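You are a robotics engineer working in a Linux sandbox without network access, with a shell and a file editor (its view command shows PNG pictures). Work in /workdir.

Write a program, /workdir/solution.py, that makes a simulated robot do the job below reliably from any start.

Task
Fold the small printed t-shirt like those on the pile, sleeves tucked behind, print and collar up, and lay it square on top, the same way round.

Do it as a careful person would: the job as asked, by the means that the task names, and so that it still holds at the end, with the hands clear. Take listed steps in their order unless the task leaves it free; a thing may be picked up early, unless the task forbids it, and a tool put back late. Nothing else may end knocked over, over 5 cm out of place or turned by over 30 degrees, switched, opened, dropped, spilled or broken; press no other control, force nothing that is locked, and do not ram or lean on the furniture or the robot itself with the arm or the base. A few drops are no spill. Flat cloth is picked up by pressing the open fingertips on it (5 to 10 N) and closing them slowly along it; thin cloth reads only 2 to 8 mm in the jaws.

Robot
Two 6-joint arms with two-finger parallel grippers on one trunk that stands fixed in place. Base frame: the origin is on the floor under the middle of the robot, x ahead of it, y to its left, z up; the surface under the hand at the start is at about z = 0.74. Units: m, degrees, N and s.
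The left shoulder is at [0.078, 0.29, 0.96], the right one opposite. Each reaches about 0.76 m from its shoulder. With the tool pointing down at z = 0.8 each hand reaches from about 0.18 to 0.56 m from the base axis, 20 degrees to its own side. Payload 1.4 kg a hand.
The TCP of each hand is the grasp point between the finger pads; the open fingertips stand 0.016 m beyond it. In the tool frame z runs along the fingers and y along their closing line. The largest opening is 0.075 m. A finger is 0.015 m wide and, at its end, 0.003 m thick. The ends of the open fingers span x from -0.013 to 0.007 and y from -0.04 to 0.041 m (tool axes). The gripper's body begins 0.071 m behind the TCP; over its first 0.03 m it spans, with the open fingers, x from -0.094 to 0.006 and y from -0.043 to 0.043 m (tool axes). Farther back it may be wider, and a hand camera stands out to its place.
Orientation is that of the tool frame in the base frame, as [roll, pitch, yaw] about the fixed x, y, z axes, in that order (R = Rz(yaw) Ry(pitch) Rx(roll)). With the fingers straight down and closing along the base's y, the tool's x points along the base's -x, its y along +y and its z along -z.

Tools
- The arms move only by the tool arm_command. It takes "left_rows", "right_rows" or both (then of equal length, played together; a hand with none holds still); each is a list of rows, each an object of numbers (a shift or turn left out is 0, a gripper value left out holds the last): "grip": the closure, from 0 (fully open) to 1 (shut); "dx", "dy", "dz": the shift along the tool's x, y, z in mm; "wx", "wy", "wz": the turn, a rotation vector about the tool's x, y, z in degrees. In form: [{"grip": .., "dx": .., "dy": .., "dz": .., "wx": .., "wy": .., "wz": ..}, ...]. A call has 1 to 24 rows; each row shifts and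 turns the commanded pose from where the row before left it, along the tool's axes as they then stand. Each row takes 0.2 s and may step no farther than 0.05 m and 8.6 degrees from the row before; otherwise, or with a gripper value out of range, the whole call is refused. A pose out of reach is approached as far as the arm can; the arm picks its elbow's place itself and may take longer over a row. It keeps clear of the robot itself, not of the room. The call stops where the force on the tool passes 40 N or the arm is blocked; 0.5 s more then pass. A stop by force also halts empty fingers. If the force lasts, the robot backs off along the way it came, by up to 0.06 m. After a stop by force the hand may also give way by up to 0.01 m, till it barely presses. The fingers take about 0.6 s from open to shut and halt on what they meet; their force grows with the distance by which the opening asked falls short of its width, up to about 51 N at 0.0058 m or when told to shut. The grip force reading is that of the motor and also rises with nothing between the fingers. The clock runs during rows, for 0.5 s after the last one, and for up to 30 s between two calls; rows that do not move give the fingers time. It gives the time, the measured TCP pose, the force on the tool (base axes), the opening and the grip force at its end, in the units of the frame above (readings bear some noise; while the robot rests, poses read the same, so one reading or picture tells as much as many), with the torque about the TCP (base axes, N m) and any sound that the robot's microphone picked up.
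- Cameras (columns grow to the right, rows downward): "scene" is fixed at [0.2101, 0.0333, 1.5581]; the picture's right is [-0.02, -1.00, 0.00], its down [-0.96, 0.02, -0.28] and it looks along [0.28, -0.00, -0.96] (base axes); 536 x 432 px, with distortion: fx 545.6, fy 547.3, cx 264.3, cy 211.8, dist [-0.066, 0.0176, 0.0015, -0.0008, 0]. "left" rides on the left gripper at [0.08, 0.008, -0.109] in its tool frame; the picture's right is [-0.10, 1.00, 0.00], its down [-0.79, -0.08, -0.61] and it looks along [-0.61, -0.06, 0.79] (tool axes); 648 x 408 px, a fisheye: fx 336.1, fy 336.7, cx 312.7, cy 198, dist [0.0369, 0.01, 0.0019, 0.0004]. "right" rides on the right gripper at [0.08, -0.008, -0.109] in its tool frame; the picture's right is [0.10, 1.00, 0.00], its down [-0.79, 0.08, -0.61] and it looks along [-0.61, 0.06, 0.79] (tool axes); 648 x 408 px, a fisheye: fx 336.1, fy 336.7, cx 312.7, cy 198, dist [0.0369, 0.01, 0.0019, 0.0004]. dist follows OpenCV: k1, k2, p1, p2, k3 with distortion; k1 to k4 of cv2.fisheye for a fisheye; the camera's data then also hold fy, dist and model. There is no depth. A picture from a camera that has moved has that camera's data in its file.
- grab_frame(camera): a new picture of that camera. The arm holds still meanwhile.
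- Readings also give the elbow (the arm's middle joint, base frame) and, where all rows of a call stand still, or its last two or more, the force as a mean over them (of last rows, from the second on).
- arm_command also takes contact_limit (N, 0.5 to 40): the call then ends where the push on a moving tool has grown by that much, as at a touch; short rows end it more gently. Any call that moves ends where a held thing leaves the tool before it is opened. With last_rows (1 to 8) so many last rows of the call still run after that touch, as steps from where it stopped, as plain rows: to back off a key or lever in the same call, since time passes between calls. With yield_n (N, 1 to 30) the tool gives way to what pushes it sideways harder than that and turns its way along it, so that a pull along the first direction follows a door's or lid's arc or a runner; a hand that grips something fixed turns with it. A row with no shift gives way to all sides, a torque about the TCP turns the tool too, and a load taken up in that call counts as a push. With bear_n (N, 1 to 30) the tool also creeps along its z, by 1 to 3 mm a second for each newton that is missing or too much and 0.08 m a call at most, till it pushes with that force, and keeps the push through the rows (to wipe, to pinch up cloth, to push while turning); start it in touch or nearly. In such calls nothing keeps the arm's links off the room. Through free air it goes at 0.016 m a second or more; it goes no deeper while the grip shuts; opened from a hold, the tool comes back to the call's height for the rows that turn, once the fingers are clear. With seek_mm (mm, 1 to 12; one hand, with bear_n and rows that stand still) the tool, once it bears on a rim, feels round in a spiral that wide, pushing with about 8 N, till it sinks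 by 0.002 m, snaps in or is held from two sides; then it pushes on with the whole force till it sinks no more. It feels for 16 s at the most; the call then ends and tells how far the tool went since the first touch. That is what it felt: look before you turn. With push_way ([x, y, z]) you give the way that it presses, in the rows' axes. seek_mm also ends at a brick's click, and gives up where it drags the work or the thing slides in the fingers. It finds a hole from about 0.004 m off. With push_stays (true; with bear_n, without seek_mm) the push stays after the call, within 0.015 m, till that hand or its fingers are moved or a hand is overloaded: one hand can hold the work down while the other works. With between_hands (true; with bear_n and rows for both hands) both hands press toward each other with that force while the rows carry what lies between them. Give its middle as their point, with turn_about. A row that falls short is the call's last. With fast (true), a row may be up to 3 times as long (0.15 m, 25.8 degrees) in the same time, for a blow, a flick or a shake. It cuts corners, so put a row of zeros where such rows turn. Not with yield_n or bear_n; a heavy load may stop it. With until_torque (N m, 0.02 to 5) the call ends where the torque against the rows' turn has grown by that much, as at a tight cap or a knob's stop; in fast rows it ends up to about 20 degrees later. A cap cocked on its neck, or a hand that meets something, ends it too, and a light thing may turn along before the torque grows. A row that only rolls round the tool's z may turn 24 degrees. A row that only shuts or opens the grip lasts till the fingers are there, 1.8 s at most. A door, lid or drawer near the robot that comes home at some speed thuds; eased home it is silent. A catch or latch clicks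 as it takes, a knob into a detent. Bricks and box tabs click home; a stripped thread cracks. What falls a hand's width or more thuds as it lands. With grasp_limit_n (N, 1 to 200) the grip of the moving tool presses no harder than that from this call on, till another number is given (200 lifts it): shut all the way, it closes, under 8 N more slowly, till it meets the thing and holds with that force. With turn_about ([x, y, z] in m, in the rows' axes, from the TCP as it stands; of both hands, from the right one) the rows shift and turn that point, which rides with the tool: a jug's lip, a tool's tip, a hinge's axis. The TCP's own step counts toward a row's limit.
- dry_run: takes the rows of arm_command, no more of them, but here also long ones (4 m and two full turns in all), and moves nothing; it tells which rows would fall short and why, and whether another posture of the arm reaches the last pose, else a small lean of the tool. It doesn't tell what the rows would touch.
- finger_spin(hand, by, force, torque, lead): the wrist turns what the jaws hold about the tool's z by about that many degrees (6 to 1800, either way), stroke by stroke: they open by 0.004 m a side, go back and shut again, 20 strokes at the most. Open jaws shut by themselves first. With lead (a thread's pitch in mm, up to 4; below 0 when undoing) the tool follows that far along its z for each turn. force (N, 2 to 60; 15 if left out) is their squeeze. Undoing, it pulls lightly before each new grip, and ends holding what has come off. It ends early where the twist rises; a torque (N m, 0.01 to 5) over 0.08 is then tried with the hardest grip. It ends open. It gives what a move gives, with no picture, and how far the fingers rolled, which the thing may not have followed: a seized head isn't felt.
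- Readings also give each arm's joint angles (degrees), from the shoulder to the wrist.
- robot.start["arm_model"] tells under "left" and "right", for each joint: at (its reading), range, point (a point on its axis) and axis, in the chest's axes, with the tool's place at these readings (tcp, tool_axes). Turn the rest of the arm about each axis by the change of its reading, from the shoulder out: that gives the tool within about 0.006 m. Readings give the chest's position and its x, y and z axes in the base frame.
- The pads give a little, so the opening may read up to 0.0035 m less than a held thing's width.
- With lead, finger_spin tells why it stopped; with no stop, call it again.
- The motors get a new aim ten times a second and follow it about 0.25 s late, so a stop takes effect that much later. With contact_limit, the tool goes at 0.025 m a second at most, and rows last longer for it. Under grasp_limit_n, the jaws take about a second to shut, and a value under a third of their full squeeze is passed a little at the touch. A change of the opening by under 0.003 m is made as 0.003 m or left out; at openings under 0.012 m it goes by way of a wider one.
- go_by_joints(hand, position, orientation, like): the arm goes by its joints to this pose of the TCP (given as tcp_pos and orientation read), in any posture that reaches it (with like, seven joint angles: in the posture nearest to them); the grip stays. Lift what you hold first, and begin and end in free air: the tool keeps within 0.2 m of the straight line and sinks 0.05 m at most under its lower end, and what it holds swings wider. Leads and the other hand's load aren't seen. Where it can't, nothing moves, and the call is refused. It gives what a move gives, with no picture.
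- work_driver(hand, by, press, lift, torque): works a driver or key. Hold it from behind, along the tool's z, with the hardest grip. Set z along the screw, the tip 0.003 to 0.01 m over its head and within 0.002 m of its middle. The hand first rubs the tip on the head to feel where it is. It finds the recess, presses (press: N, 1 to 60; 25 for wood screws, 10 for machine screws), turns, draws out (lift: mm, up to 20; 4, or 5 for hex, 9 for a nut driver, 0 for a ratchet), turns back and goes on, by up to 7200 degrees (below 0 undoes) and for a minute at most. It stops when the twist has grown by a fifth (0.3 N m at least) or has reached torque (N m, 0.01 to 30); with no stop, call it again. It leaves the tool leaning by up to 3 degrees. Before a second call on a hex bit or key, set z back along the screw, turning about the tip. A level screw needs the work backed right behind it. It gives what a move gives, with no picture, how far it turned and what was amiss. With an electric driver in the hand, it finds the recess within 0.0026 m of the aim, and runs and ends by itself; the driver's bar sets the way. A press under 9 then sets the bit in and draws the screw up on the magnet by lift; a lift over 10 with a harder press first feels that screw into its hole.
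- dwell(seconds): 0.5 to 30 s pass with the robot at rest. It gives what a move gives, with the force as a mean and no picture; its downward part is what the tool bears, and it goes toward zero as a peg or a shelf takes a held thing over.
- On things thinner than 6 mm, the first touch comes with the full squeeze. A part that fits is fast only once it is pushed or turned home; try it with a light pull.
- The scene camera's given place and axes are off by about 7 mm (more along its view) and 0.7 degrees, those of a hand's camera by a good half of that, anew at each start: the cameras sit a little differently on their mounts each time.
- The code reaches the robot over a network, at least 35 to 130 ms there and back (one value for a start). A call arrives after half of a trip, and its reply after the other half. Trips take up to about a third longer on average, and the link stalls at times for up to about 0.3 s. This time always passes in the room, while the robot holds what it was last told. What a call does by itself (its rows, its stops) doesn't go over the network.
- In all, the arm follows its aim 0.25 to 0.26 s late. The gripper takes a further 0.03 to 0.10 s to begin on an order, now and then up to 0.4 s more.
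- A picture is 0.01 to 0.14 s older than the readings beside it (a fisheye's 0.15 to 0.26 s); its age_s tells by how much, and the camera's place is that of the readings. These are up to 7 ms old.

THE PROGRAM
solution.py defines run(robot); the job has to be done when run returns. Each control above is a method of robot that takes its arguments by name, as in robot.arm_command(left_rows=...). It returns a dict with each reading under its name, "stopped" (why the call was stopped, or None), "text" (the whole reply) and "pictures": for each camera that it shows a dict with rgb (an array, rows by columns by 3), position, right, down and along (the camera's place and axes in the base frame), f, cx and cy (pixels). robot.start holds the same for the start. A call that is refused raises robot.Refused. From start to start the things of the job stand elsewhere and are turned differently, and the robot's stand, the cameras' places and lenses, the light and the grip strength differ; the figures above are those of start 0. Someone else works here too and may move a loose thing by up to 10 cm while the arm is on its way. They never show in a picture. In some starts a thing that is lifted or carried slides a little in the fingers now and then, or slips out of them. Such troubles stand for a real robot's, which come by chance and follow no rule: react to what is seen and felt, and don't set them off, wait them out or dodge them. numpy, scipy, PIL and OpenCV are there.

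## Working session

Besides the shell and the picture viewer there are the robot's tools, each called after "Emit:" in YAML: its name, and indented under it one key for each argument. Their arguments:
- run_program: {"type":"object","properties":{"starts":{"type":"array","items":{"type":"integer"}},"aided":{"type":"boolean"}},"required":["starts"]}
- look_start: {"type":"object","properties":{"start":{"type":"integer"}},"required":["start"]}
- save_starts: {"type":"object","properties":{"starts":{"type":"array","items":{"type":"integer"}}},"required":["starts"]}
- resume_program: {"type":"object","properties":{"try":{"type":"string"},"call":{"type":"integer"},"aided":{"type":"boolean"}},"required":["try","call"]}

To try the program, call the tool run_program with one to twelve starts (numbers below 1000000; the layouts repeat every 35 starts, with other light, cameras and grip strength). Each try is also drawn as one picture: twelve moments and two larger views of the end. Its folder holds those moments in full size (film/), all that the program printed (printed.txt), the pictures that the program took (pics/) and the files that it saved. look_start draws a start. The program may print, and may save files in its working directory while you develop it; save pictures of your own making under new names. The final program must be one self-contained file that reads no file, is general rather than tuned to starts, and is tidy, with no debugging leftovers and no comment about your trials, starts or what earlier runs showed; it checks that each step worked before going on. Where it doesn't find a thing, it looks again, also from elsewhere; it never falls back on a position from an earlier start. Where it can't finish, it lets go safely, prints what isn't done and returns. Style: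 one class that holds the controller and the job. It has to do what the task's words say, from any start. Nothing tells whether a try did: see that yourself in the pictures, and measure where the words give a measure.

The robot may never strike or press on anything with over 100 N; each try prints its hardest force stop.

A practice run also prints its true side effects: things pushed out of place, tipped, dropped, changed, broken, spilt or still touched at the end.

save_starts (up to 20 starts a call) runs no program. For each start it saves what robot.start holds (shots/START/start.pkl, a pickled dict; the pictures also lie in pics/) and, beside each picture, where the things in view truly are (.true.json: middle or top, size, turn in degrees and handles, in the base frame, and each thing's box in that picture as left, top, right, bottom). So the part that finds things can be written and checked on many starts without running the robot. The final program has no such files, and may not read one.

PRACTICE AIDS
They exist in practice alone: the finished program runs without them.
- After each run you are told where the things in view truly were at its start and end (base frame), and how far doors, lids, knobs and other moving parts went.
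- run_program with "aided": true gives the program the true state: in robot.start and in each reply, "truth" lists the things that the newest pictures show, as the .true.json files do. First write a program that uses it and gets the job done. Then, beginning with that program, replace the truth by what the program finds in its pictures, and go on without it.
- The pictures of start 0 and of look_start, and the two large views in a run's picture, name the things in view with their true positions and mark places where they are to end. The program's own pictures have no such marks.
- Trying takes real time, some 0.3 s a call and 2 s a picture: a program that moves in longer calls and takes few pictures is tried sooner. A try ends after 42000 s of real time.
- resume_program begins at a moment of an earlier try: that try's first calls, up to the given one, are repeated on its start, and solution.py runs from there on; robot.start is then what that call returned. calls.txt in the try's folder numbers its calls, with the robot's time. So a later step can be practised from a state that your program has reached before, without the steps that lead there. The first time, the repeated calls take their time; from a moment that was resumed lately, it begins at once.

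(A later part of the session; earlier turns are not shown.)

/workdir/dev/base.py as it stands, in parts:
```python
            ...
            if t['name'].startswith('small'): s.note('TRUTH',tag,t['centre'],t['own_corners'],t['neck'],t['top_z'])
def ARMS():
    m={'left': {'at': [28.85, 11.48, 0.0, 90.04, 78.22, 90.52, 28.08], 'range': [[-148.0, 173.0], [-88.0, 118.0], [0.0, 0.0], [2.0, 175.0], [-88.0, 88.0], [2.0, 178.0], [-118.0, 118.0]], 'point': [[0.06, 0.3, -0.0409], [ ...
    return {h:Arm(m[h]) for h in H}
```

```bash
cd /workdir; python3 - <<'E'
old=open('dev/base.py').read()
arms=old[old.index('def ARMS'):].replace("return {h:Arm(m[h]) for h in H}","return m")
new='''import time, json, os
import cv2
import numpy as np
from scipy.spatial.transform import Rotation as Rot
DOWN=np.diag([-1.,1,-1])
H=('left','right'); SIDE={'left':1,'right':-1}
JOINTS=[0,1,3,4,5,6]
LAG=np.radians([0.3,1.0,1.0,1.9,1.0,1.3]); KJ=np.array([80,80,80,12,12,12.])
MARGIN=np.radians([[5,5],[8,8],[9,6],[6,6],[6,6],[6,6]])
TIP=np.array([-0.003,0,0.016])
def spin(w):
    return cv2.Rodrigues(np.asarray(w,float))[0]
def unspin(R):
    return cv2.Rodrigues(R)[0].ravel()
def ori(yaw=0,tilt=0,tdir=0):
    a=np.radians(tdir)
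    return spin(np.radians(tilt)*np.array([np.sin(a),-np.cos(a),0]))@spin([0,0,np.radians(yaw)])@DOWN
class Arm:
    def __init__(s, model, chest=(0,0,0.96)):
        s.at=np.radians(np.array(model['at'])[JOINTS]); rng=np.radians(np.array(model['range'])[JOINTS])
        s.lo=rng[:,0]+MARGIN[:,0]; s.hi=rng[:,1]-MARGIN[:,1]
        s.pt=np.array(model['point'])[JOINTS]+chest; ax=np.array(model['axis'])[JOINTS]; s.ax=ax/np.linalg.norm(ax,axis=1)[:,None]
        s.R0=spin(unspin(np.array(model['tool_axes']).T)); s.tip=np.array(model['tcp'])+chest+s.R0@TIP
    def fk(s,q):
        R=np.eye(3); t=np.zeros(3); P=np.empty((6,3));A=np.empty((6,3))
        for i,(a,p,d) in enumerate(zip(s.ax,s.pt,q-s.at)):
            P[i]=R@p+t; A[i]=R@a; Q=spin(a*d)
            t=t+R@(p-Q@p); R=R@Q
        x=R@s.tip+t
        return x,R@s.R0,np.vstack([np.cross(A,x-P).T,A.T])
    def ik(s,p,R,q,it=40):
        q=np.clip(q,s.lo,s.hi); w=np.array([1,1,1,0.02,0.02,0.02])
        for _ in range(it):
            x,Q,J=s.fk(q)
            e=w*np.r_[p-x,Rot.from_matrix(R@Q.T).as_rotvec()]; J=J*w[:,None]
            free=np.ones(6,bool); dq=np.zeros(6)
            for _ in range(4):
                Jf=J[:,free]
                dq[free]=np.linalg.solve(Jf.T@Jf+1e-4*np.eye(free.sum()),Jf.T@(e-J[:,~free]@dq[~free]))
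                over=free&((q+dq<s.lo-1e-9)|(q+dq>s.hi+1e-9))
                if not over.any(): break
                dq[over]=np.clip(q+dq,s.lo,s.hi)[over]-q[over]; free&=~over
            m=np.abs(dq).max(); q=np.clip(q+dq*min(1,0.25/max(m,1e-9)),s.lo,s.hi)
            if m<4e-4: break
        return q
class Ctl:
    def __init__(s,robot):
        s.r=robot; s.last=robot.start; s.t0=time.time()
        m=robot.start['arm_model'] if 'arm_model' in robot.start else ARMS()
        s.arm={h:Arm(m[h]) for h in H}; s.cmd={}; s.goal={}; s.q={}; s.slack={}; s.push={}
        s.sync()
    def sync(s):
        for h in H:
            s.cmd[h]=s.goal[h]=s.pose(h); s.q[h]=np.radians(np.array(s.last[h+'_joint angles'])[JOINTS]); s.slack[h]=np.zeros(6); s.push[h]=0.
    def pose(s,h):
        R=Rot.from_euler('xyz',s.last[h+'_orientation'],degrees=True).as_matrix()
        return np.array(s.last[h+'_tcp_pos'],float)+R@TIP,R
    def note(s,*a):
        with open('log.txt','a') as f: print(*a,file=f)
    def log(s,tag):
        o=f"{tag:7s} t={s.last['time']} r={time.time()-s.t0:.0f}"
        rec={'tag':tag,'t':s.last['time']}
        for h in H:
            p,R=s.pose(h); c,C=s.goal[h]
            o+=" | %.3f %.3f %.3f e(%d %d %d) Fz%.0f o%.1f g%d"%(*p,*np.round((p-c)*1000),s.last[h+'_force'][2],1000*s.last[h+'_opening'],s.last[h+'_grip_force'])
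            rec[h]=dict(p=p.tolist(),R=R.tolist(),c=np.asarray(s.cmd[h][0]).tolist(),C=s.cmd[h][1].tolist(),g=np.asarray(c).tolist(),q=s.last[h+'_joint angles'],F=s.last[h+'_force'],T=s.last[h+'_torque'])
        extra=[l for l in s.last['text'].split('\\n') if not l.startswith(('left_','right_','time','chest','left joints','right joints','stops so'))]
        if extra: o+='\\n      ! '+' | '.join(extra).replace('out of reach, approached as far as the arm can','OOR')[:260]
        s.note(o)
        with open('rec.jsonl','a') as f: print(json.dumps(rec),file=f)
    def command(s,h,p,R,push):
        q=s.arm[h].ik(p,R,s.q[h])
        s.slack[h]=np.clip(s.slack[h]+(q-s.q[h])/np.radians(0.8),-1,1); s.q[h]=q
        x,Q,J=s.arm[h].fk(q)
        if np.linalg.norm(x-p)>0.004: s.note('      short',h,p.round(3),(x-p).round(3))
        give=-J[2]*push/KJ
        if push>0: s.slack[h]=np.clip(s.slack[h]+(give+J[2]*s.push[h]/KJ)/np.radians(0.8),-1,1)
        s.push[h]=push
        return s.arm[h].fk(q+LAG*s.slack[h]+give)[:2]
    def move(s,ways,tag='',**kw):
        """ways: list of dicts: hand -> (tip, R); optional step, grip, push, n"""
        hands=[h for h in H if any(h in w for w in ways)]
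        rows={h:[] for h in hands}
        for w in ways:
            a={h:s.goal[h] for h in hands}; b={h:(np.asarray(w[h][0],float),w[h][1]) if h in w else a[h] for h in hands}
            turn={h:Rot.from_matrix(a[h][1].T@b[h][1]).as_rotvec() for h in hands}
            n=max([w.get('n',1)]+[int(np.ceil(max(np.linalg.norm(b[h][0]-a[h][0])/w.get('step',0.04),np.degrees(np.linalg.norm(turn[h]))/7)-1e-6)) for h in hands])
            p0=dict(s.push)
            for i in range(1,n+1):
                f=i/n; nxt={}
                for h in hands:
                    x,Q=s.command(h,a[h][0]+f*(b[h][0]-a[h][0]),a[h][1]@spin(f*turn[h]),p0[h]+f*(w.get('push',0)-p0[h]))
                    p,R=s.cmd[h]; nxt[h]=(p-R@TIP,R,x-Q@TIP-(p-R@TIP),Rot.from_matrix(R.T@Q).as_rotvec()); s.cmd[h]=(x,Q)
                m=max(int(max(np.linalg.norm(v[2])/0.0495,np.degrees(np.linalg.norm(v[3]))/8.5))+1 for v in nxt.values())
                for h,(p,R,d,t) in nxt.items():
                    for k in range(m):
                        row=dict(zip(('dx','dy','dz','wx','wy','wz'),map(float,np.r_[(R@spin(t*k/m)).T@d*1000/m,np.degrees(t)/m])))
                        if 'grip' in w: row['grip']=float(w['grip'])
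                        rows[h].append(row)
            for h in hands: s.goal[h]=b[h]
        N=len(rows[hands[0]])
        for a in range(0,N,24):
            s.last=s.r.arm_command(**{h+'_rows':rows[h][a:a+24] for h in hands},**kw)
            if s.last['stopped'] or a+24>=N or 'out of reach' in s.last['text']: s.log(tag)
            if s.last['stopped']: s.sync(); break
        return s.last
    def grip(s,hands,vals,tag='grip',**kw):
        s.last=s.r.arm_command(**{h+'_rows':[{'grip':float(g)} for g in vals] for h in hands},**kw); s.log(tag); return s.last
    def snap(s,cam='scene'):
        r=s.r.grab_frame(camera=cam); return r['pictures'][cam]
    def pinch(s,at,opening=0.048,force=7,z=0.742,top=0.0):
        g=1-opening/0.075
        P=lambda dz:{h:(np.r_[xy[:2],z+dz],R) for h,(xy,R) in at.items()}
        s.move([dict(P(top+0.06),grip=g,step=0.045),dict(P(top+0.02),step=0.02),dict(P(0),step=0.008),dict(P(0),push=force,n=3)],tag='press')
        s.grip(at,[1],tag='close',grasp_limit_n=45)
    def truth(s,tag=''):
        r=s.r.grab_frame(camera='scene')
        for t in r.get('truth',[]):
            if t['name'].startswith('small'): s.note('TRUTH',tag,t['centre'],t['own_corners'],t['neck'],t['top_z'])
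'''
open('dev/base.py','w').write(new+arms)
E
cat > dev/p5.py <<'E'
def run(robot):
    c=Ctl(robot)
    T=[t for t in robot.start['truth'] if t['name'].startswith('small')][0]
    k=np.array(T['own_corners']); hem=(k[0]+k[1])[:2]/2; eu=np.array(T['neck'][:2])-hem; eu/=np.linalg.norm(eu); ev=np.array([-eu[1],eu[0]])
    S=lambda u,v: hem+u*eu+v*ev
    var='ABCDEFGH'[int(os.getcwd().split('start')[-1])//35%8]; c.note(var)
    def both(x,w,z,tilt=0,inw=0,yc=0.0,**k): return dict({h:((x,yc+sg*w,z),ori(-sg*inw,tilt,-sg*inw)) for h,sg in SIDE.items()},**k)
    def leave():
        c.grip(H,[0.4])
        c.move([{h:(c.goal[h][0]+[0,0,0.10],c.goal[h][1]) for h in H},dict(left=([0.3,0.40,1.0],ori(10)),right=([0.3,-0.40,1.0],ori(-10)),step=0.045)],tag='aside')
        c.truth('end')
    def look(): c.truth('hang'); c.snap('left')
    if var in 'ABH':
        v,u=(0.10,0.41) if var!='H' else (0.165,0.385)
        c.pinch({h:(S(u,sg*v),ori(0,35,0)) for h,sg in SIDE.items()})
        w=v-0.02; inw=45 if var=='B' else 0
        c.move([both(0.62,w,0.88,45),both(0.56,w,1.05,60,inw),both(0.56,w,1.20,80,inw)],tag='lift'); look()
        c.move([both(0.66,w,1.17,80,inw),both(0.45,w,0.96,40,inw,step=0.03),both(0.26,w,0.765,0,inw*0.5,step=0.03)],tag='lay')
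        leave()
    if var in 'CD':
        v=0.135 if var=='C' else 0.095
        c.pinch({h:(S(0.015,sg*v),ori(0)) for h,sg in SIDE.items()})
        w=v-0.02
        c.move([both(0.28,w,0.9,5),both(0.28,w,1.05,30),both(0.26,w,1.21,55)],tag='lift'); look()
        c.move([both(0.25,w,1.17,50),both(0.45,w,0.97,40,step=0.03),both(0.66,w,0.77,38,step=0.03)],tag='lay')
        leave()
    if var=='E':
        a=S(0.41,0.095); b=S(0.015,0.095)
        c.pinch({'left':(a,ori(0,35,0)),'right':(b,ori(0))})
        m=(a+b)/2; L=0.197
        def rot(x,y,t,z,tl,tr,**k):
            d=L*np.array([np.cos(np.radians(t)),np.sin(np.radians(t)),0]); p=np.array([x,y,z])
            return dict(left=(p+d,ori(0.7*t,tl,0)),right=(p-d,ori(0.9*t,tr,0)),**k)
        c.move([rot(m[0],m[1]-0.03,0,0.93,50,0),rot(m[0]-0.02,m[1]-0.05,10,1.12,65,30),rot(0.44,0.0,50,1.12,65,50),rot(0.58,0.0,90,1.12,65,65)],tag='lift'); look()
        c.move([rot(0.62,0,90,1.09,60,60),rot(0.44,0,90,0.93,25,25,step=0.03),rot(0.26,0,90,0.765,0,0,step=0.03)],tag='lay')
        leave()
    if var=='F':
        a=S(0.41,0.095); b=S(0.015,0.095)
        c.pinch({'left':(a,ori(0,35,0)),'right':(b,ori(0))})
        f=lambda dv,z,t,**k: dict(left=((*(a+dv*ev),z),ori(0,t,0)),right=((*(b+dv*ev),z),ori(0)),**k)
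        c.move([f(-0.04,0.83,45),f(-0.13,0.94,60)],tag='lift'); look()
        c.move([f(-0.14,0.91,55),f(-0.06,0.83,45,step=0.02),f(0.02,0.76,35,step=0.02)],tag='lay')
        leave()
    if var=='G':
        c.pinch({h:(S(0.222,sg*0.14),ori(0)) for h,sg in SIDE.items()})
        w=0.12
        c.move([both(0.42,w,0.88,10),both(0.33,w,1.0,15)],tag='lift'); look()
        c.move([both(0.28,w,0.96,10),both(0.39,w,0.86,10,step=0.03),both(0.51,w,0.765,15,step=0.03)],tag='lay')
        leave()
E
cat dev/base.py dev/p5.py > solution.py
cat > dev/fake.py <<'E'
# kinematic stand-in for the robot: checks row limits and shows planning errors
import sys,pickle,json,os,numpy as np,importlib.util,time
from scipy.spatial.transform import Rotation as Rot
def load(path):
    sp=importlib.util.spec_from_file_location('sol',path); m=importlib.util.module_from_spec(sp); sp.loader.exec_module(m); return m
class Fake:
    class Refused(Exception): pass
    def __init__(s,i):
        s.start=pickle.load(open(f'/workdir/shots/{i%35}/start.pkl','rb')); T={}
        for c in ('scene','left','right'):
            for t in json.load(open(f'/workdir/shots/{i%35}/pics/000_{c}.true.json'))['things']: T[(t['name'],tuple(t['centre']))]=t
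        s.start['truth']=list(T.values()); s.now=dict(s.start); s.now['text']=''
        s.P={h:(np.array(s.now[h+'_tcp_pos']),Rot.from_euler('xyz',s.now[h+'_orientation'],degrees=True).as_matrix()) for h in('left','right')}
    def arm_command(s,left_rows=None,right_rows=None,**k):
        n=0
        for h,rows in(('left',left_rows),('right',right_rows)):
            if not rows: continue
            assert len(rows)<=24; n=len(rows); p,R=s.P[h]
            for r in rows:
                d=np.array([r.get(a,0) for a in('dx','dy','dz')])/1000; w=np.array([r.get(a,0) for a in('wx','wy','wz')])
                assert np.linalg.norm(d)<=0.05 and np.linalg.norm(w)<=8.6,(d,w)
                p=p+R@d; R=R@Rot.from_rotvec(np.radians(w)).as_matrix()
                if 'grip' in r: s.now[h+'_opening']=max(0.003,0.075*(1-r['grip']))
            s.P[h]=(p,R); s.now[h+'_tcp_pos']=p.tolist(); s.now[h+'_orientation']=Rot.from_matrix(R).as_euler('xyz',degrees=True).tolist()
        s.now['time']=round(s.now['time']+0.2*n+0.5,1); return dict(s.now)
    def grab_frame(s,camera): return dict(pictures={camera:s.start['pictures'][camera]})
if __name__=='__main__':
    m=load('/workdir/solution.py')
    for i in map(int,sys.argv[1:]):
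        d=f'/tmp/fake/start{i}'; os.system(f'rm -rf {d}; mkdir -p {d}'); os.chdir(d); t=time.time(); f=Fake(i); m.run(f)
        print(i,'cpu %.1f'%(time.time()-t),'sim',f.now['time'],[l.strip() for l in open('log.txt') if 'short' in l][:4])
E
python3 dev/fake.py 6 41 76 111 146 181 216 251; cat /tmp/fake/start6/log.txt
```

```text
6 cpu 0.3 sim 17.4 []
41 cpu 0.3 sim 17.8 []
76 cpu 0.3 sim 16.4 []
111 cpu 0.3 sim 16.6 []
146 cpu 0.3 sim 19.9 []
181 cpu 0.3 sim 14.6 []
216 cpu 0.2 sim 13.0 []
251 cpu 0.2 sim 16.6 []
A
press   t=4.1 r=0 | 0.608 0.124 0.677 e(-52 22 -65) Fz0 o48.0 g0 | 0.605 -0.112 0.677 e(-54 -15 -65) Fz0 o48.0 g0
      ! 
close   t=4.8 r=0 | 0.608 0.124 0.677 e(-52 22 -65) Fz0 o3.0 g0 | 0.605 -0.112 0.677 e(-54 -15 -65) Fz0 o3.0 g0
      ! 
lift    t=8.3 r=0 | 0.558 0.082 1.224 e(-2 2 24) Fz0 o3.0 g0 | 0.558 -0.082 1.224 e(-2 -2 24) Fz0 o3.0 g0
      ! 
lay     t=13.6 r=0 | 0.255 0.077 0.757 e(-5 -3 -8) Fz0 o3.0 g0 | 0.255 -0.077 0.757 e(-5 3 -8) Fz0 o3.0 g0
      ! 
grip    t=14.3 r=0 | 0.255 0.077 0.757 e(-5 -3 -8) Fz0 o45.0 g0 | 0.255 -0.077 0.757 e(-5 3 -8) Fz0 o45.0 g0
      ! 
aside   t=17.4 r=0 | 0.297 0.398 1.001 e(-3 -2 1) Fz0 o45.0 g0 | 0.297 -0.398 1.001 e(-3 2 1) Fz0 o45.0 g0
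      ! 
```

```bash
cd /workdir; ls; ls dev; cat dev/base.py; cat dev/p5.py
```

```text
dev
pics
runs
shots
solution.py
start0
base.py
fake.py
fric.py
geo.py
kin.py
m_a.png
m_b.png
m_c.png
mont.py
mont2.py
multi.py
p1.py
p2.py
p3.py
p4.py
p5.py
sheet.png
sheet.py
stiff.py
t_right_a.png
t_right_b.png
t_right_c.png
t_scene_a.png
t_scene_b.png
t_scene_c.png
import time, json, os
import cv2
import numpy as np
from scipy.spatial.transform import Rotation as Rot
DOWN=np.diag([-1.,1,-1])
H=('left','right'); SIDE={'left':1,'right':-1}
JOINTS=[0,1,3,4,5,6]
LAG=np.radians([0.3,1.0,1.0,1.9,1.0,1.3]); KJ=np.array([80,80,80,12,12,12.])
MARGIN=np.radians([[5,5],[8,8],[9,6],[6,6],[6,6],[6,6]])
TIP=np.array([-0.003,0,0.016])
def spin(w):
    return cv2.Rodrigues(np.asarray(w,float))[0]
def unspin(R):
    return cv2.Rodrigues(R)[0].ravel()
def ori(yaw=0,tilt=0,tdir=0):
    a=np.radians(tdir)
    return spin(np.radians(tilt)*np.array([np.sin(a),-np.cos(a),0]))@spin([0,0,np.radians(yaw)])@DOWN
class Arm:
    def __init__(s, model, chest=(0,0,0.96)):
        s.at=np.radians(np.array(model['at'])[JOINTS]); rng=np.radians(np.array(model['range'])[JOINTS])
        s.lo=rng[:,0]+MARGIN[:,0]; s.hi=rng[:,1]-MARGIN[:,1]
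        s.pt=np.array(model['point'])[JOINTS]+chest; ax=np.array(model['axis'])[JOINTS]; s.ax=ax/np.linalg.norm(ax,axis=1)[:,None]
        s.R0=spin(unspin(np.array(model['tool_axes']).T)); s.tip=np.array(model['tcp'])+chest+s.R0@TIP
    def fk(s,q):
        R=np.eye(3); t=np.zeros(3); P=np.empty((6,3));A=np.empty((6,3))
        for i,(a,p,d) in enumerate(zip(s.ax,s.pt,q-s.at)):
            P[i]=R@p+t; A[i]=R@a; Q=spin(a*d)
            t=t+R@(p-Q@p); R=R@Q
        x=R@s.tip+t
        return x,R@s.R0,np.vstack([np.cross(A,x-P).T,A.T])
    def ik(s,p,R,q,it=40):
        q=np.clip(q,s.lo,s.hi); w=np.array([1,1,1,0.02,0.02,0.02])
        for _ in range(it):
            x,Q,J=s.fk(q)
            e=w*np.r_[p-x,Rot.from_matrix(R@Q.T).as_rotvec()]; J=J*w[:,None]
            free=np.ones(6,bool); dq=np.zeros(6)
            for _ in range(4):
                Jf=J[:,free]
                dq[free]=np.linalg.solve(Jf.T@Jf+1e-4*np.eye(free.sum()),Jf.T@(e-J[:,~free]@dq[~free]))
                over=free&((q+dq<s.lo-1e-9)|(q+dq>s.hi+1e-9))
                if not over.any(): break
                dq[over]=np.clip(q+dq,s.lo,s.hi)[over]-q[over]; free&=~over
            m=np.abs(dq).max(); q=np.clip(q+dq*min(1,0.25/max(m,1e-9)),s.lo,s.hi)
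            if m<4e-4: break
        return q
class Ctl:
    def __init__(s,robot):
        s.r=robot; s.last=robot.start; s.t0=time.time()
        m=robot.start['arm_model'] if 'arm_model' in robot.start else ARMS()
        s.arm={h:Arm(m[h]) for h in H}; s.cmd={}; s.goal={}; s.q={}; s.slack={}; s.push={}
        s.sync()
    def sync(s):
        for h in H:
            s.cmd[h]=s.goal[h]=s.pose(h); s.q[h]=np.radians(np.array(s.last[h+'_joint angles'])[JOINTS]); s.slack[h]=np.zeros(6); s.push[h]=0.
    def pose(s,h):
        R=Rot.from_euler('xyz',s.last[h+'_orientation'],degrees=True).as_matrix()
        return np.array(s.last[h+'_tcp_pos'],float)+R@TIP,R
    def note(s,*a):
        with open('log.txt','a') as f: print(*a,file=f)
    def log(s,tag):
        o=f"{tag:7s} t={s.last['time']} r={time.time()-s.t0:.0f}"
        rec={'tag':tag,'t':s.last['time']}
        for h in H:
            p,R=s.pose(h); c,C=s.goal[h]
            o+=" | %.3f %.3f %.3f e(%d %d %d) Fz%.0f o%.1f g%d"%(*p,*np.round((p-c)*1000),s.last[h+'_force'][2],1000*s.last[h+'_opening'],s.last[h+'_grip_force'])
            rec[h]=dict(p=p.tolist(),R=R.tolist(),c=np.asarray(s.cmd[h][0]).tolist(),C=s.cmd[h][1].tolist(),g=np.asarray(c).tolist(),q=s.last[h+'_joint angles'],F=s.last[h+'_force'],T=s.last[h+'_torque'])
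        extra=[l for l in s.last['text'].split('\n') if not l.startswith(('left_','right_','time','chest','left joints','right joints','stops so'))]
        if extra: o+='\n      ! '+' | '.join(extra).replace('out of reach, approached as far as the arm can','OOR')[:260]
        s.note(o)
        with open('rec.jsonl','a') as f: print(json.dumps(rec),file=f)
    def command(s,h,p,R,push):
        q=s.arm[h].ik(p,R,s.q[h])
        s.slack[h]=np.clip(s.slack[h]+(q-s.q[h])/np.radians(0.8),-1,1); s.q[h]=q
        x,Q,J=s.arm[h].fk(q)
        if np.linalg.norm(x-p)>0.004: s.note('      short',h,p.round(3),(x-p).round(3))
        give=-J[2]*push/KJ
        if push>0: s.slack[h]=np.clip(s.slack[h]+(give+J[2]*s.push[h]/KJ)/np.radians(0.8),-1,1)
        s.push[h]=push
        return s.arm[h].fk(q+LAG*s.slack[h]+give)[:2]
    def move(s,ways,tag='',**kw):
        """ways: list of dicts: hand -> (tip, R); optional step, grip, push, n"""
        hands=[h for h in H if any(h in w for w in ways)]
        rows={h:[] for h in hands}
        for w in ways:
            a={h:s.goal[h] for h in hands}; b={h:(np.asarray(w[h][0],float),w[h][1]) if h in w else a[h] for h in hands}
            turn={h:Rot.from_matrix(a[h][1].T@b[h][1]).as_rotvec() for h in hands}
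            n=max([w.get('n',1)]+[int(np.ceil(max(np.linalg.norm(b[h][0]-a[h][0])/w.get('step',0.04),np.degrees(np.linalg.norm(turn[h]))/7)-1e-6)) for h in hands])
            p0=dict(s.push)
            for i in range(1,n+1):
                f=i/n; nxt={}
                for h in hands:
                    x,Q=s.command(h,a[h][0]+f*(b[h][0]-a[h][0]),a[h][1]@spin(f*turn[h]),p0[h]+f*(w.get('push',0)-p0[h]))
                    p,R=s.cmd[h]; nxt[h]=(p-R@TIP,R,x-Q@TIP-(p-R@TIP),Rot.from_matrix(R.T@Q).as_rotvec()); s.cmd[h]=(x,Q)
                m=max(int(max(np.linalg.norm(v[2])/0.0495,np.degrees(np.linalg.norm(v[3]))/8.5))+1 for v in nxt.values())
                for h,(p,R,d,t) in nxt.items():
                    for k in range(m):
                        row=dict(zip(('dx','dy','dz','wx','wy','wz'),map(float,np.r_[(R@spin(t*k/m)).T@d*1000/m,np.degrees(t)/m])))
                        if 'grip' in w: row['grip']=float(w['grip'])
                        rows[h].append(row)
            for h in hands: s.goal[h]=b[h]
        N=len(rows[hands[0]])
        for a in range(0,N,24):
            s.last=s.r.arm_command(**{h+'_rows':rows[h][a:a+24] for h in hands},**kw)
            if s.last['stopped'] or a+24>=N or 'out of reach' in s.last['text']: s.log(tag)
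            if s.last['stopped']: s.sync(); break
        return s.last
    def grip(s,hands,vals,tag='grip',**kw):
        s.last=s.r.arm_command(**{h+'_rows':[{'grip':float(g)} for g in vals] for h in hands},**kw); s.log(tag); return s.last
    def snap(s,cam='scene'):
        r=s.r.grab_frame(camera=cam); return r['pictures'][cam]
    def pinch(s,at,opening=0.048,force=7,z=0.742,top=0.0):
        g=1-opening/0.075
        P=lambda dz:{h:(np.r_[xy[:2],z+dz],R) for h,(xy,R) in at.items()}
        s.move([dict(P(top+0.06),grip=g,step=0.045),dict(P(top+0.02),step=0.02),dict(P(0),step=0.008),dict(P(0),push=force,n=3)],tag='press')
        s.grip(at,[1],tag='close',grasp_limit_n=45)
    def truth(s,tag=''):
        r=s.r.grab_frame(camera='scene')
        for t in r.get('truth',[]):
            if t['name'].startswith('small'): s.note('TRUTH',tag,t['centre'],t['own_corners'],t['neck'],t['top_z'])
def ARMS():
    m={'left': {'at': [28.85, 11.48, 0.0, 90.04, 78.22, 90.52, 28.08], 'range': [[-148.0, 173.0], [-88.0, 118.0], [0.0, 0.0], [2.0, 175.0], [-88.0, 88.0], [2.0, 178.0], [-118.0, 118.0]], 'point': [[0.06, 0.3, -0.0409], [0.0775, 0.2903, 0.0], [0.0775, 0.2903, 0.0], [0.1235, 0.265, 0.2587], [0.3443, 0.1434, 0.2686], [0.3792, 0.1242, 0.1948], [0.3449, 0.1434, 0.1593]], 'axis': [[0.0, 0.0, -1.0], [0.4825, 0.8759, 0.0], [0.0, 0.0, 0.0], [0.4825, 0.8759, 0.0], [0.4825, 0.8759, 0.0], [0.8759, -0.4825, 0.0046], [-0.0084, -0.0057, 0.9999]], 'tcp': [0.302, 0.1448, 0.0279], 'tool_axes': [[-0.9999, 0.0135, -0.0083], [0.0135, 0.9999, 0.0058], [0.0084, 0.0057, -0.9999]]}, 'right': {'at': [34.91, 21.93, 0.0, 85.04, 73.0, 90.18, 33.99], 'range': [[-148.0, 173.0], [-88.0, 118.0], [0.0, 0.0], [2.0, 175.0], [-88.0, 88.0], [2.0, 178.0], [-118.0, 118.0]], 'point': [[0.06, -0.3, -0.0409], [0.0764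, -0.2885, 0.0], [0.0764, -0.2885, 0.0], [0.1572, -0.2321, 0.2449], [0.3637, -0.088, 0.2308], [0.3962, -0.0654, 0.1568], [0.3639, -0.088, 0.1215]], 'axis': [[0.0, 0.0, 1.0], [-0.5723, 0.82, 0.0], [0.0, 0.0, 0.0], [-0.5723, 0.82, 0.0], [-0.5723, 0.82, 0.0], [-0.82, -0.5723, -0.0006], [0.0023, -0.0023, -1.0]], 'tcp': [0.3202, -0.0891, -0.0096], 'tool_axes': [[-0.9999, -0.0162, -0.0023], [-0.0162, 0.9999, -0.0023], [0.0023, -0.0023, -1.0]]}}
    return m
def run(robot):
    c=Ctl(robot)
    T=[t for t in robot.start['truth'] if t['name'].startswith('small')][0]
    k=np.array(T['own_corners']); hem=(k[0]+k[1])[:2]/2; eu=np.array(T['neck'][:2])-hem; eu/=np.linalg.norm(eu); ev=np.array([-eu[1],eu[0]])
    S=lambda u,v: hem+u*eu+v*ev
    var='ABCDEFGH'[int(os.getcwd().split('start')[-1])//35%8]; c.note(var)
    def both(x,w,z,tilt=0,inw=0,yc=0.0,**k): return dict({h:((x,yc+sg*w,z),ori(-sg*inw,tilt,-sg*inw)) for h,sg in SIDE.items()},**k)
    def leave():
        c.grip(H,[0.4])
        c.move([{h:(c.goal[h][0]+[0,0,0.10],c.goal[h][1]) for h in H},dict(left=([0.3,0.40,1.0],ori(10)),right=([0.3,-0.40,1.0],ori(-10)),step=0.045)],tag='aside')
        c.truth('end')
    def look(): c.truth('hang'); c.snap('left')
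    if var in 'ABH':
        v,u=(0.10,0.41) if var!='H' else (0.165,0.385)
        c.pinch({h:(S(u,sg*v),ori(0,35,0)) for h,sg in SIDE.items()})
        w=v-0.02; inw=45 if var=='B' else 0
        c.move([both(0.62,w,0.88,45),both(0.56,w,1.05,60,inw),both(0.56,w,1.20,80,inw)],tag='lift'); look()
        c.move([both(0.66,w,1.17,80,inw),both(0.45,w,0.96,40,inw,step=0.03),both(0.26,w,0.765,0,inw*0.5,step=0.03)],tag='lay')
        leave()
    if var in 'CD':
        v=0.135 if var=='C' else 0.095
        c.pinch({h:(S(0.015,sg*v),ori(0)) for h,sg in SIDE.items()})
        w=v-0.02
        c.move([both(0.28,w,0.9,5),both(0.28,w,1.05,30),both(0.26,w,1.21,55)],tag='lift'); look()
        c.move([both(0.25,w,1.17,50),both(0.45,w,0.97,40,step=0.03),both(0.66,w,0.77,38,step=0.03)],tag='lay')
        leave()
    if var=='E':
        a=S(0.41,0.095); b=S(0.015,0.095)
        c.pinch({'left':(a,ori(0,35,0)),'right':(b,ori(0))})
        m=(a+b)/2; L=0.197
        def rot(x,y,t,z,tl,tr,**k):
            d=L*np.array([np.cos(np.radians(t)),np.sin(np.radians(t)),0]); p=np.array([x,y,z])
            return dict(left=(p+d,ori(0.7*t,tl,0)),right=(p-d,ori(0.9*t,tr,0)),**k)
        c.move([rot(m[0],m[1]-0.03,0,0.93,50,0),rot(m[0]-0.02,m[1]-0.05,10,1.12,65,30),rot(0.44,0.0,50,1.12,65,50),rot(0.58,0.0,90,1.12,65,65)],tag='lift'); look()
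        c.move([rot(0.62,0,90,1.09,60,60),rot(0.44,0,90,0.93,25,25,step=0.03),rot(0.26,0,90,0.765,0,0,step=0.03)],tag='lay')
        leave()
    if var=='F':
        a=S(0.41,0.095); b=S(0.015,0.095)
        c.pinch({'left':(a,ori(0,35,0)),'right':(b,ori(0))})
        f=lambda dv,z,t,**k: dict(left=((*(a+dv*ev),z),ori(0,t,0)),right=((*(b+dv*ev),z),ori(0)),**k)
        c.move([f(-0.04,0.83,45),f(-0.13,0.94,60)],tag='lift'); look()
        c.move([f(-0.14,0.91,55),f(-0.06,0.83,45,step=0.02),f(0.02,0.76,35,step=0.02)],tag='lay')
        leave()
    if var=='G':
        c.pinch({h:(S(0.222,sg*0.14),ori(0)) for h,sg in SIDE.items()})
        w=0.12
        c.move([both(0.42,w,0.88,10),both(0.33,w,1.0,15)],tag='lift'); look()
        c.move([both(0.28,w,0.96,10),both(0.39,w,0.86,10,step=0.03),both(0.51,w,0.765,15,step=0.03)],tag='lay')
        leave()
```

View /workdir/start0/pics/000_scene.png

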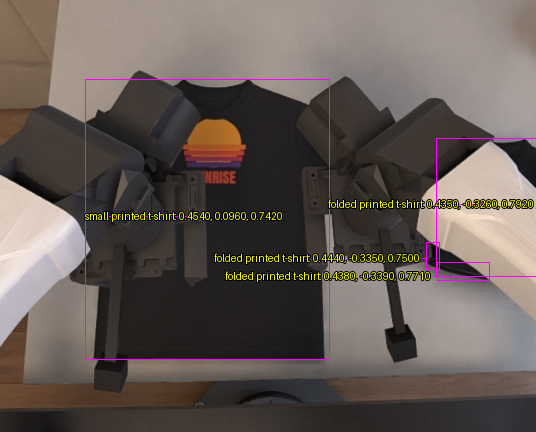

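Emit:
run_program:
  starts: [6,41,76,111,146,181,216,251]
  aided: true

```text
start 6: the program ran to its end; ended at 18 s after 9 calls; force stops 0; side effects: none; picture: runs/009_start6/film.png
truly, at the start (base frame, m): small printed t-shirt middle [0.481, 0.003, 0.742], its own corners (two of the hem, then the upper outer ends) [[0.251, 0.171, 0.742], [0.248, -0.162, 0.742], [0.594, -0.25, 0.743], [0.598, 0.254, 0.743]], the middle of its top edge [0.684, 0.002, 0.742], 100% lying open; folded printed t-shirt middle [0.334, -0.442, 0.792], turned -81.0 degrees; folded printed t-shirt middle [0.34, -0.443, 0.771], turned -80.0 degrees; folded printed t-shirt middle [0.345, -0.436, 0.75], turned -83.0 degrees
truly, at the end (base frame, m): small printed t-shirt middle [0.404, 0.005, 0.747], its own corners (two of the hem, then the upper outer ends) [[0.61, 0.17, 0.742], [0.614, -0.134, 0.742], [0.392, -0.117, 0.761], [0.384, 0.128, 0.759]], the middle of its top edge [0.322, 0.0, 0.746], 69% lying open; folded printed t-shirt middle [0.334, -0.442, 0.792], turned -81.0 degrees; folded printed t-shirt middle [0.345, -0.436, 0.75], turned -83.0 degrees; folded printed t-shirt middle [0.34, -0.443, 0.771], turned -80.0 degrees

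start 41: the program ran to its end; ended at 19 s after 9 calls; force stops 0; side effects: none; picture: runs/009_start41/film.png
truly, at the start (base frame, m): small printed t-shirt middle [0.481, 0.003, 0.742], its own corners (two of the hem, then the upper outer ends) [[0.251, 0.171, 0.742], [0.248, -0.162, 0.742], [0.594, -0.25, 0.743], [0.598, 0.254, 0.743]], the middle of its top edge [0.684, 0.002, 0.742], 100% lying open; folded printed t-shirt middle [0.334, -0.442, 0.792], turned -81.0 degrees; folded printed t-shirt middle [0.34, -0.443, 0.771], turned -80.0 degrees; folded printed t-shirt middle [0.345, -0.436, 0.75], turned -83.0 degrees
truly, at the end (base frame, m): small printed t-shirt middle [0.398, 0.017, 0.747], its own corners (two of the hem, then the upper outer ends) [[0.601, 0.184, 0.741], [0.622, -0.099, 0.742], [0.385, -0.071, 0.76], [0.366, 0.085, 0.765]], the middle of its top edge [0.305, 0.001, 0.746], 75% lying open; folded printed t-shirt middle [0.334, -0.442, 0.792], turned -81.0 degrees; folded printed t-shirt middle [0.345, -0.436, 0.75], turned -83.0 degrees; folded printed t-shirt middle [0.34, -0.443, 0.771], turned -80.0 degrees

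start 76: the program ran to its end; ended at 20 s after 9 calls; force stops 0; side effects: none; picture: runs/009_start76/film.png
truly, at the start (base frame, m): small printed t-shirt middle [0.481, 0.003, 0.742], its own corners (two of the hem, then the upper outer ends) [[0.251, 0.171, 0.742], [0.248, -0.162, 0.742], [0.594, -0.25, 0.743], [0.598, 0.254, 0.743]], the middle of its top edge [0.684, 0.002, 0.742], 100% lying open; folded printed t-shirt middle [0.334, -0.442, 0.792], turned -81.0 degrees; folded printed t-shirt middle [0.34, -0.443, 0.771], turned -80.0 degrees; folded printed t-shirt middle [0.345, -0.436, 0.75], turned -83.0 degrees
truly, at the end (base frame, m): small printed t-shirt middle [0.512, 0.0, 0.748], its own corners (two of the hem, then the upper outer ends) [[0.652, 0.118, 0.76], [0.656, -0.108, 0.752], [0.436, -0.163, 0.741], [0.431, 0.167, 0.741]], the middle of its top edge [0.313, 0.001, 0.745], 78% lying open; folded printed t-shirt middle [0.334, -0.442, 0.792], turned -81.0 degrees; folded printed t-shirt middle [0.34, -0.443, 0.771], turned -80.0 degrees; folded printed t-shirt middle [0.345, -0.436, 0.75], turned -83.0 degrees; banded t-shirt roll middle [0.422, -0.648, 0.76], turned -89.0 degrees

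start 111: the program ran to its end; ended at 12 s after 9 calls; force stops 0; side effects: none; picture: runs/009_start111/film.png
truly, at the start (base frame, m): small printed t-shirt middle [0.481, 0.003, 0.742], its own corners (two of the hem, then the upper outer ends) [[0.251, 0.171, 0.742], [0.248, -0.162, 0.742], [0.594, -0.25, 0.743], [0.598, 0.254, 0.743]], the middle of its top edge [0.684, 0.002, 0.742], 100% lying open; folded printed t-shirt middle [0.334, -0.442, 0.792], turned -81.0 degrees; folded printed t-shirt middle [0.34, -0.443, 0.771], turned -80.0 degrees; folded printed t-shirt middle [0.345, -0.436, 0.75], turned -83.0 degrees
truly, at the end (base frame, m): small printed t-shirt middle [0.447, 0.004, 0.743], its own corners (two of the hem, then the upper outer ends) [[0.226, 0.129, 0.742], [0.229, -0.072, 0.741], [0.545, -0.251, 0.742], [0.568, 0.25, 0.743]], the middle of its top edge [0.648, -0.005, 0.742], 98% lying open; folded printed t-shirt middle [0.334, -0.442, 0.792], turned -81.0 degrees; folded printed t-shirt middle [0.34, -0.443, 0.771], turned -80.0 degrees; folded printed t-shirt middle [0.345, -0.436, 0.75], turned -83.0 degrees

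start 146: the program ran to its end; ended at 11 s after 10 calls; force stops 0; side effects: none; picture: runs/009_start146/film.png
truly, at the start (base frame, m): small printed t-shirt middle [0.481, 0.003, 0.742], its own corners (two of the hem, then the upper outer ends) [[0.251, 0.171, 0.742], [0.248, -0.162, 0.742], [0.594, -0.25, 0.743], [0.598, 0.254, 0.743]], the middle of its top edge [0.684, 0.002, 0.742], 100% lying open; folded printed t-shirt middle [0.334, -0.442, 0.792], turned -81.0 degrees; folded printed t-shirt middle [0.34, -0.443, 0.771], turned -80.0 degrees; folded printed t-shirt middle [0.345, -0.436, 0.75], turned -83.0 degrees
truly, at the end (base frame, m): small printed t-shirt middle [0.475, 0.011, 0.742], its own corners (two of the hem, then the upper outer ends) [[0.254, 0.188, 0.742], [0.234, -0.139, 0.742], [0.574, -0.247, 0.742], [0.598, 0.254, 0.742]], the middle of its top edge [0.677, -0.001, 0.742], 100% lying open

start 181: the program ran to its end; ended at 12 s after 9 calls; force stops 0; side effects: kids tee is still touched; picture: runs/009_start181/film.png
truly, at the start (base frame, m): small printed t-shirt middle [0.481, 0.003, 0.742], its own corners (two of the hem, then the upper outer ends) [[0.251, 0.171, 0.742], [0.248, -0.162, 0.742], [0.594, -0.25, 0.743], [0.598, 0.254, 0.743]], the middle of its top edge [0.684, 0.002, 0.742], 100% lying open; folded printed t-shirt middle [0.334, -0.442, 0.792], turned -81.0 degrees; folded printed t-shirt middle [0.34, -0.443, 0.771], turned -80.0 degrees; folded printed t-shirt middle [0.345, -0.436, 0.75], turned -83.0 degrees
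truly, at the end (base frame, m): small printed t-shirt middle [0.482, 0.055, 0.742], its own corners (two of the hem, then the upper outer ends) [[0.259, 0.214, 0.742], [0.244, -0.097, 0.742], [0.587, -0.201, 0.742], [0.602, 0.291, 0.72]], the middle of its top edge [0.683, 0.049, 0.742], 100% lying open

start 216: the program ran to its end; ended at 17 s after 9 calls; force stops 0; side effects: none; picture: runs/009_start216/film.png
truly, at the start (base frame, m): small printed t-shirt middle [0.481, 0.003, 0.742], its own corners (two of the hem, then the upper outer ends) [[0.251, 0.171, 0.742], [0.249, -0.162, 0.742], [0.594, -0.25, 0.743], [0.597, 0.255, 0.743]], the middle of its top edge [0.684, 0.002, 0.742], 100% lying open; folded printed t-shirt middle [0.334, -0.441, 0.792], turned -81.0 degrees; folded printed t-shirt middle [0.34, -0.442, 0.771], turned -80.0 degrees; folded printed t-shirt middle [0.345, -0.436, 0.75], turned -83.0 degrees
truly, at the end (base frame, m): small printed t-shirt middle [0.441, -0.001, 0.749], its own corners (two of the hem, then the upper outer ends) [[0.308, 0.171, 0.746], [0.294, -0.159, 0.745], [0.437, -0.167, 0.765], [0.419, 0.165, 0.75]], the middle of its top edge [0.363, -0.013, 0.742], 53% lying open; folded printed t-shirt middle [0.334, -0.441, 0.792], turned -81.0 degrees; folded printed t-shirt middle [0.34, -0.442, 0.771], turned -80.0 degrees; folded printed t-shirt middle [0.345, -0.436, 0.75], turned -83.0 degrees; banded t-shirt roll middle [0.422, -0.648, 0.76], turned -89.0 degrees

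start 251: the program ran to its end; ended at 21 s after 9 calls; force stops 0; side effects: none; picture: runs/009_start251/film.png
truly, at the start (base frame, m): small printed t-shirt middle [0.481, 0.003, 0.742], its own corners (two of the hem, then the upper outer ends) [[0.251, 0.171, 0.742], [0.248, -0.162, 0.742], [0.594, -0.25, 0.743], [0.598, 0.254, 0.743]], the middle of its top edge [0.684, 0.002, 0.742], 100% lying open; folded printed t-shirt middle [0.334, -0.442, 0.792], turned -81.0 degrees; folded printed t-shirt middle [0.34, -0.443, 0.771], turned -80.0 degrees; folded printed t-shirt middle [0.345, -0.436, 0.75], turned -83.0 degrees
truly, at the end (base frame, m): small printed t-shirt middle [0.353, -0.001, 0.746], its own corners (two of the hem, then the upper outer ends) [[0.568, 0.165, 0.742], [0.568, -0.163, 0.743], [0.299, -0.155, 0.755], [0.299, 0.162, 0.76]], the middle of its top edge [0.302, 0.0, 0.746], 77% lying open; folded printed t-shirt middle [0.334, -0.442, 0.792], turned -81.0 degrees; folded printed t-shirt middle [0.34, -0.443, 0.771], turned -80.0 degrees; folded printed t-shirt middle [0.345, -0.436, 0.75], turned -83.0 degrees; banded t-shirt roll middle [0.422, -0.648, 0.76], turned -89.0 degrees
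```

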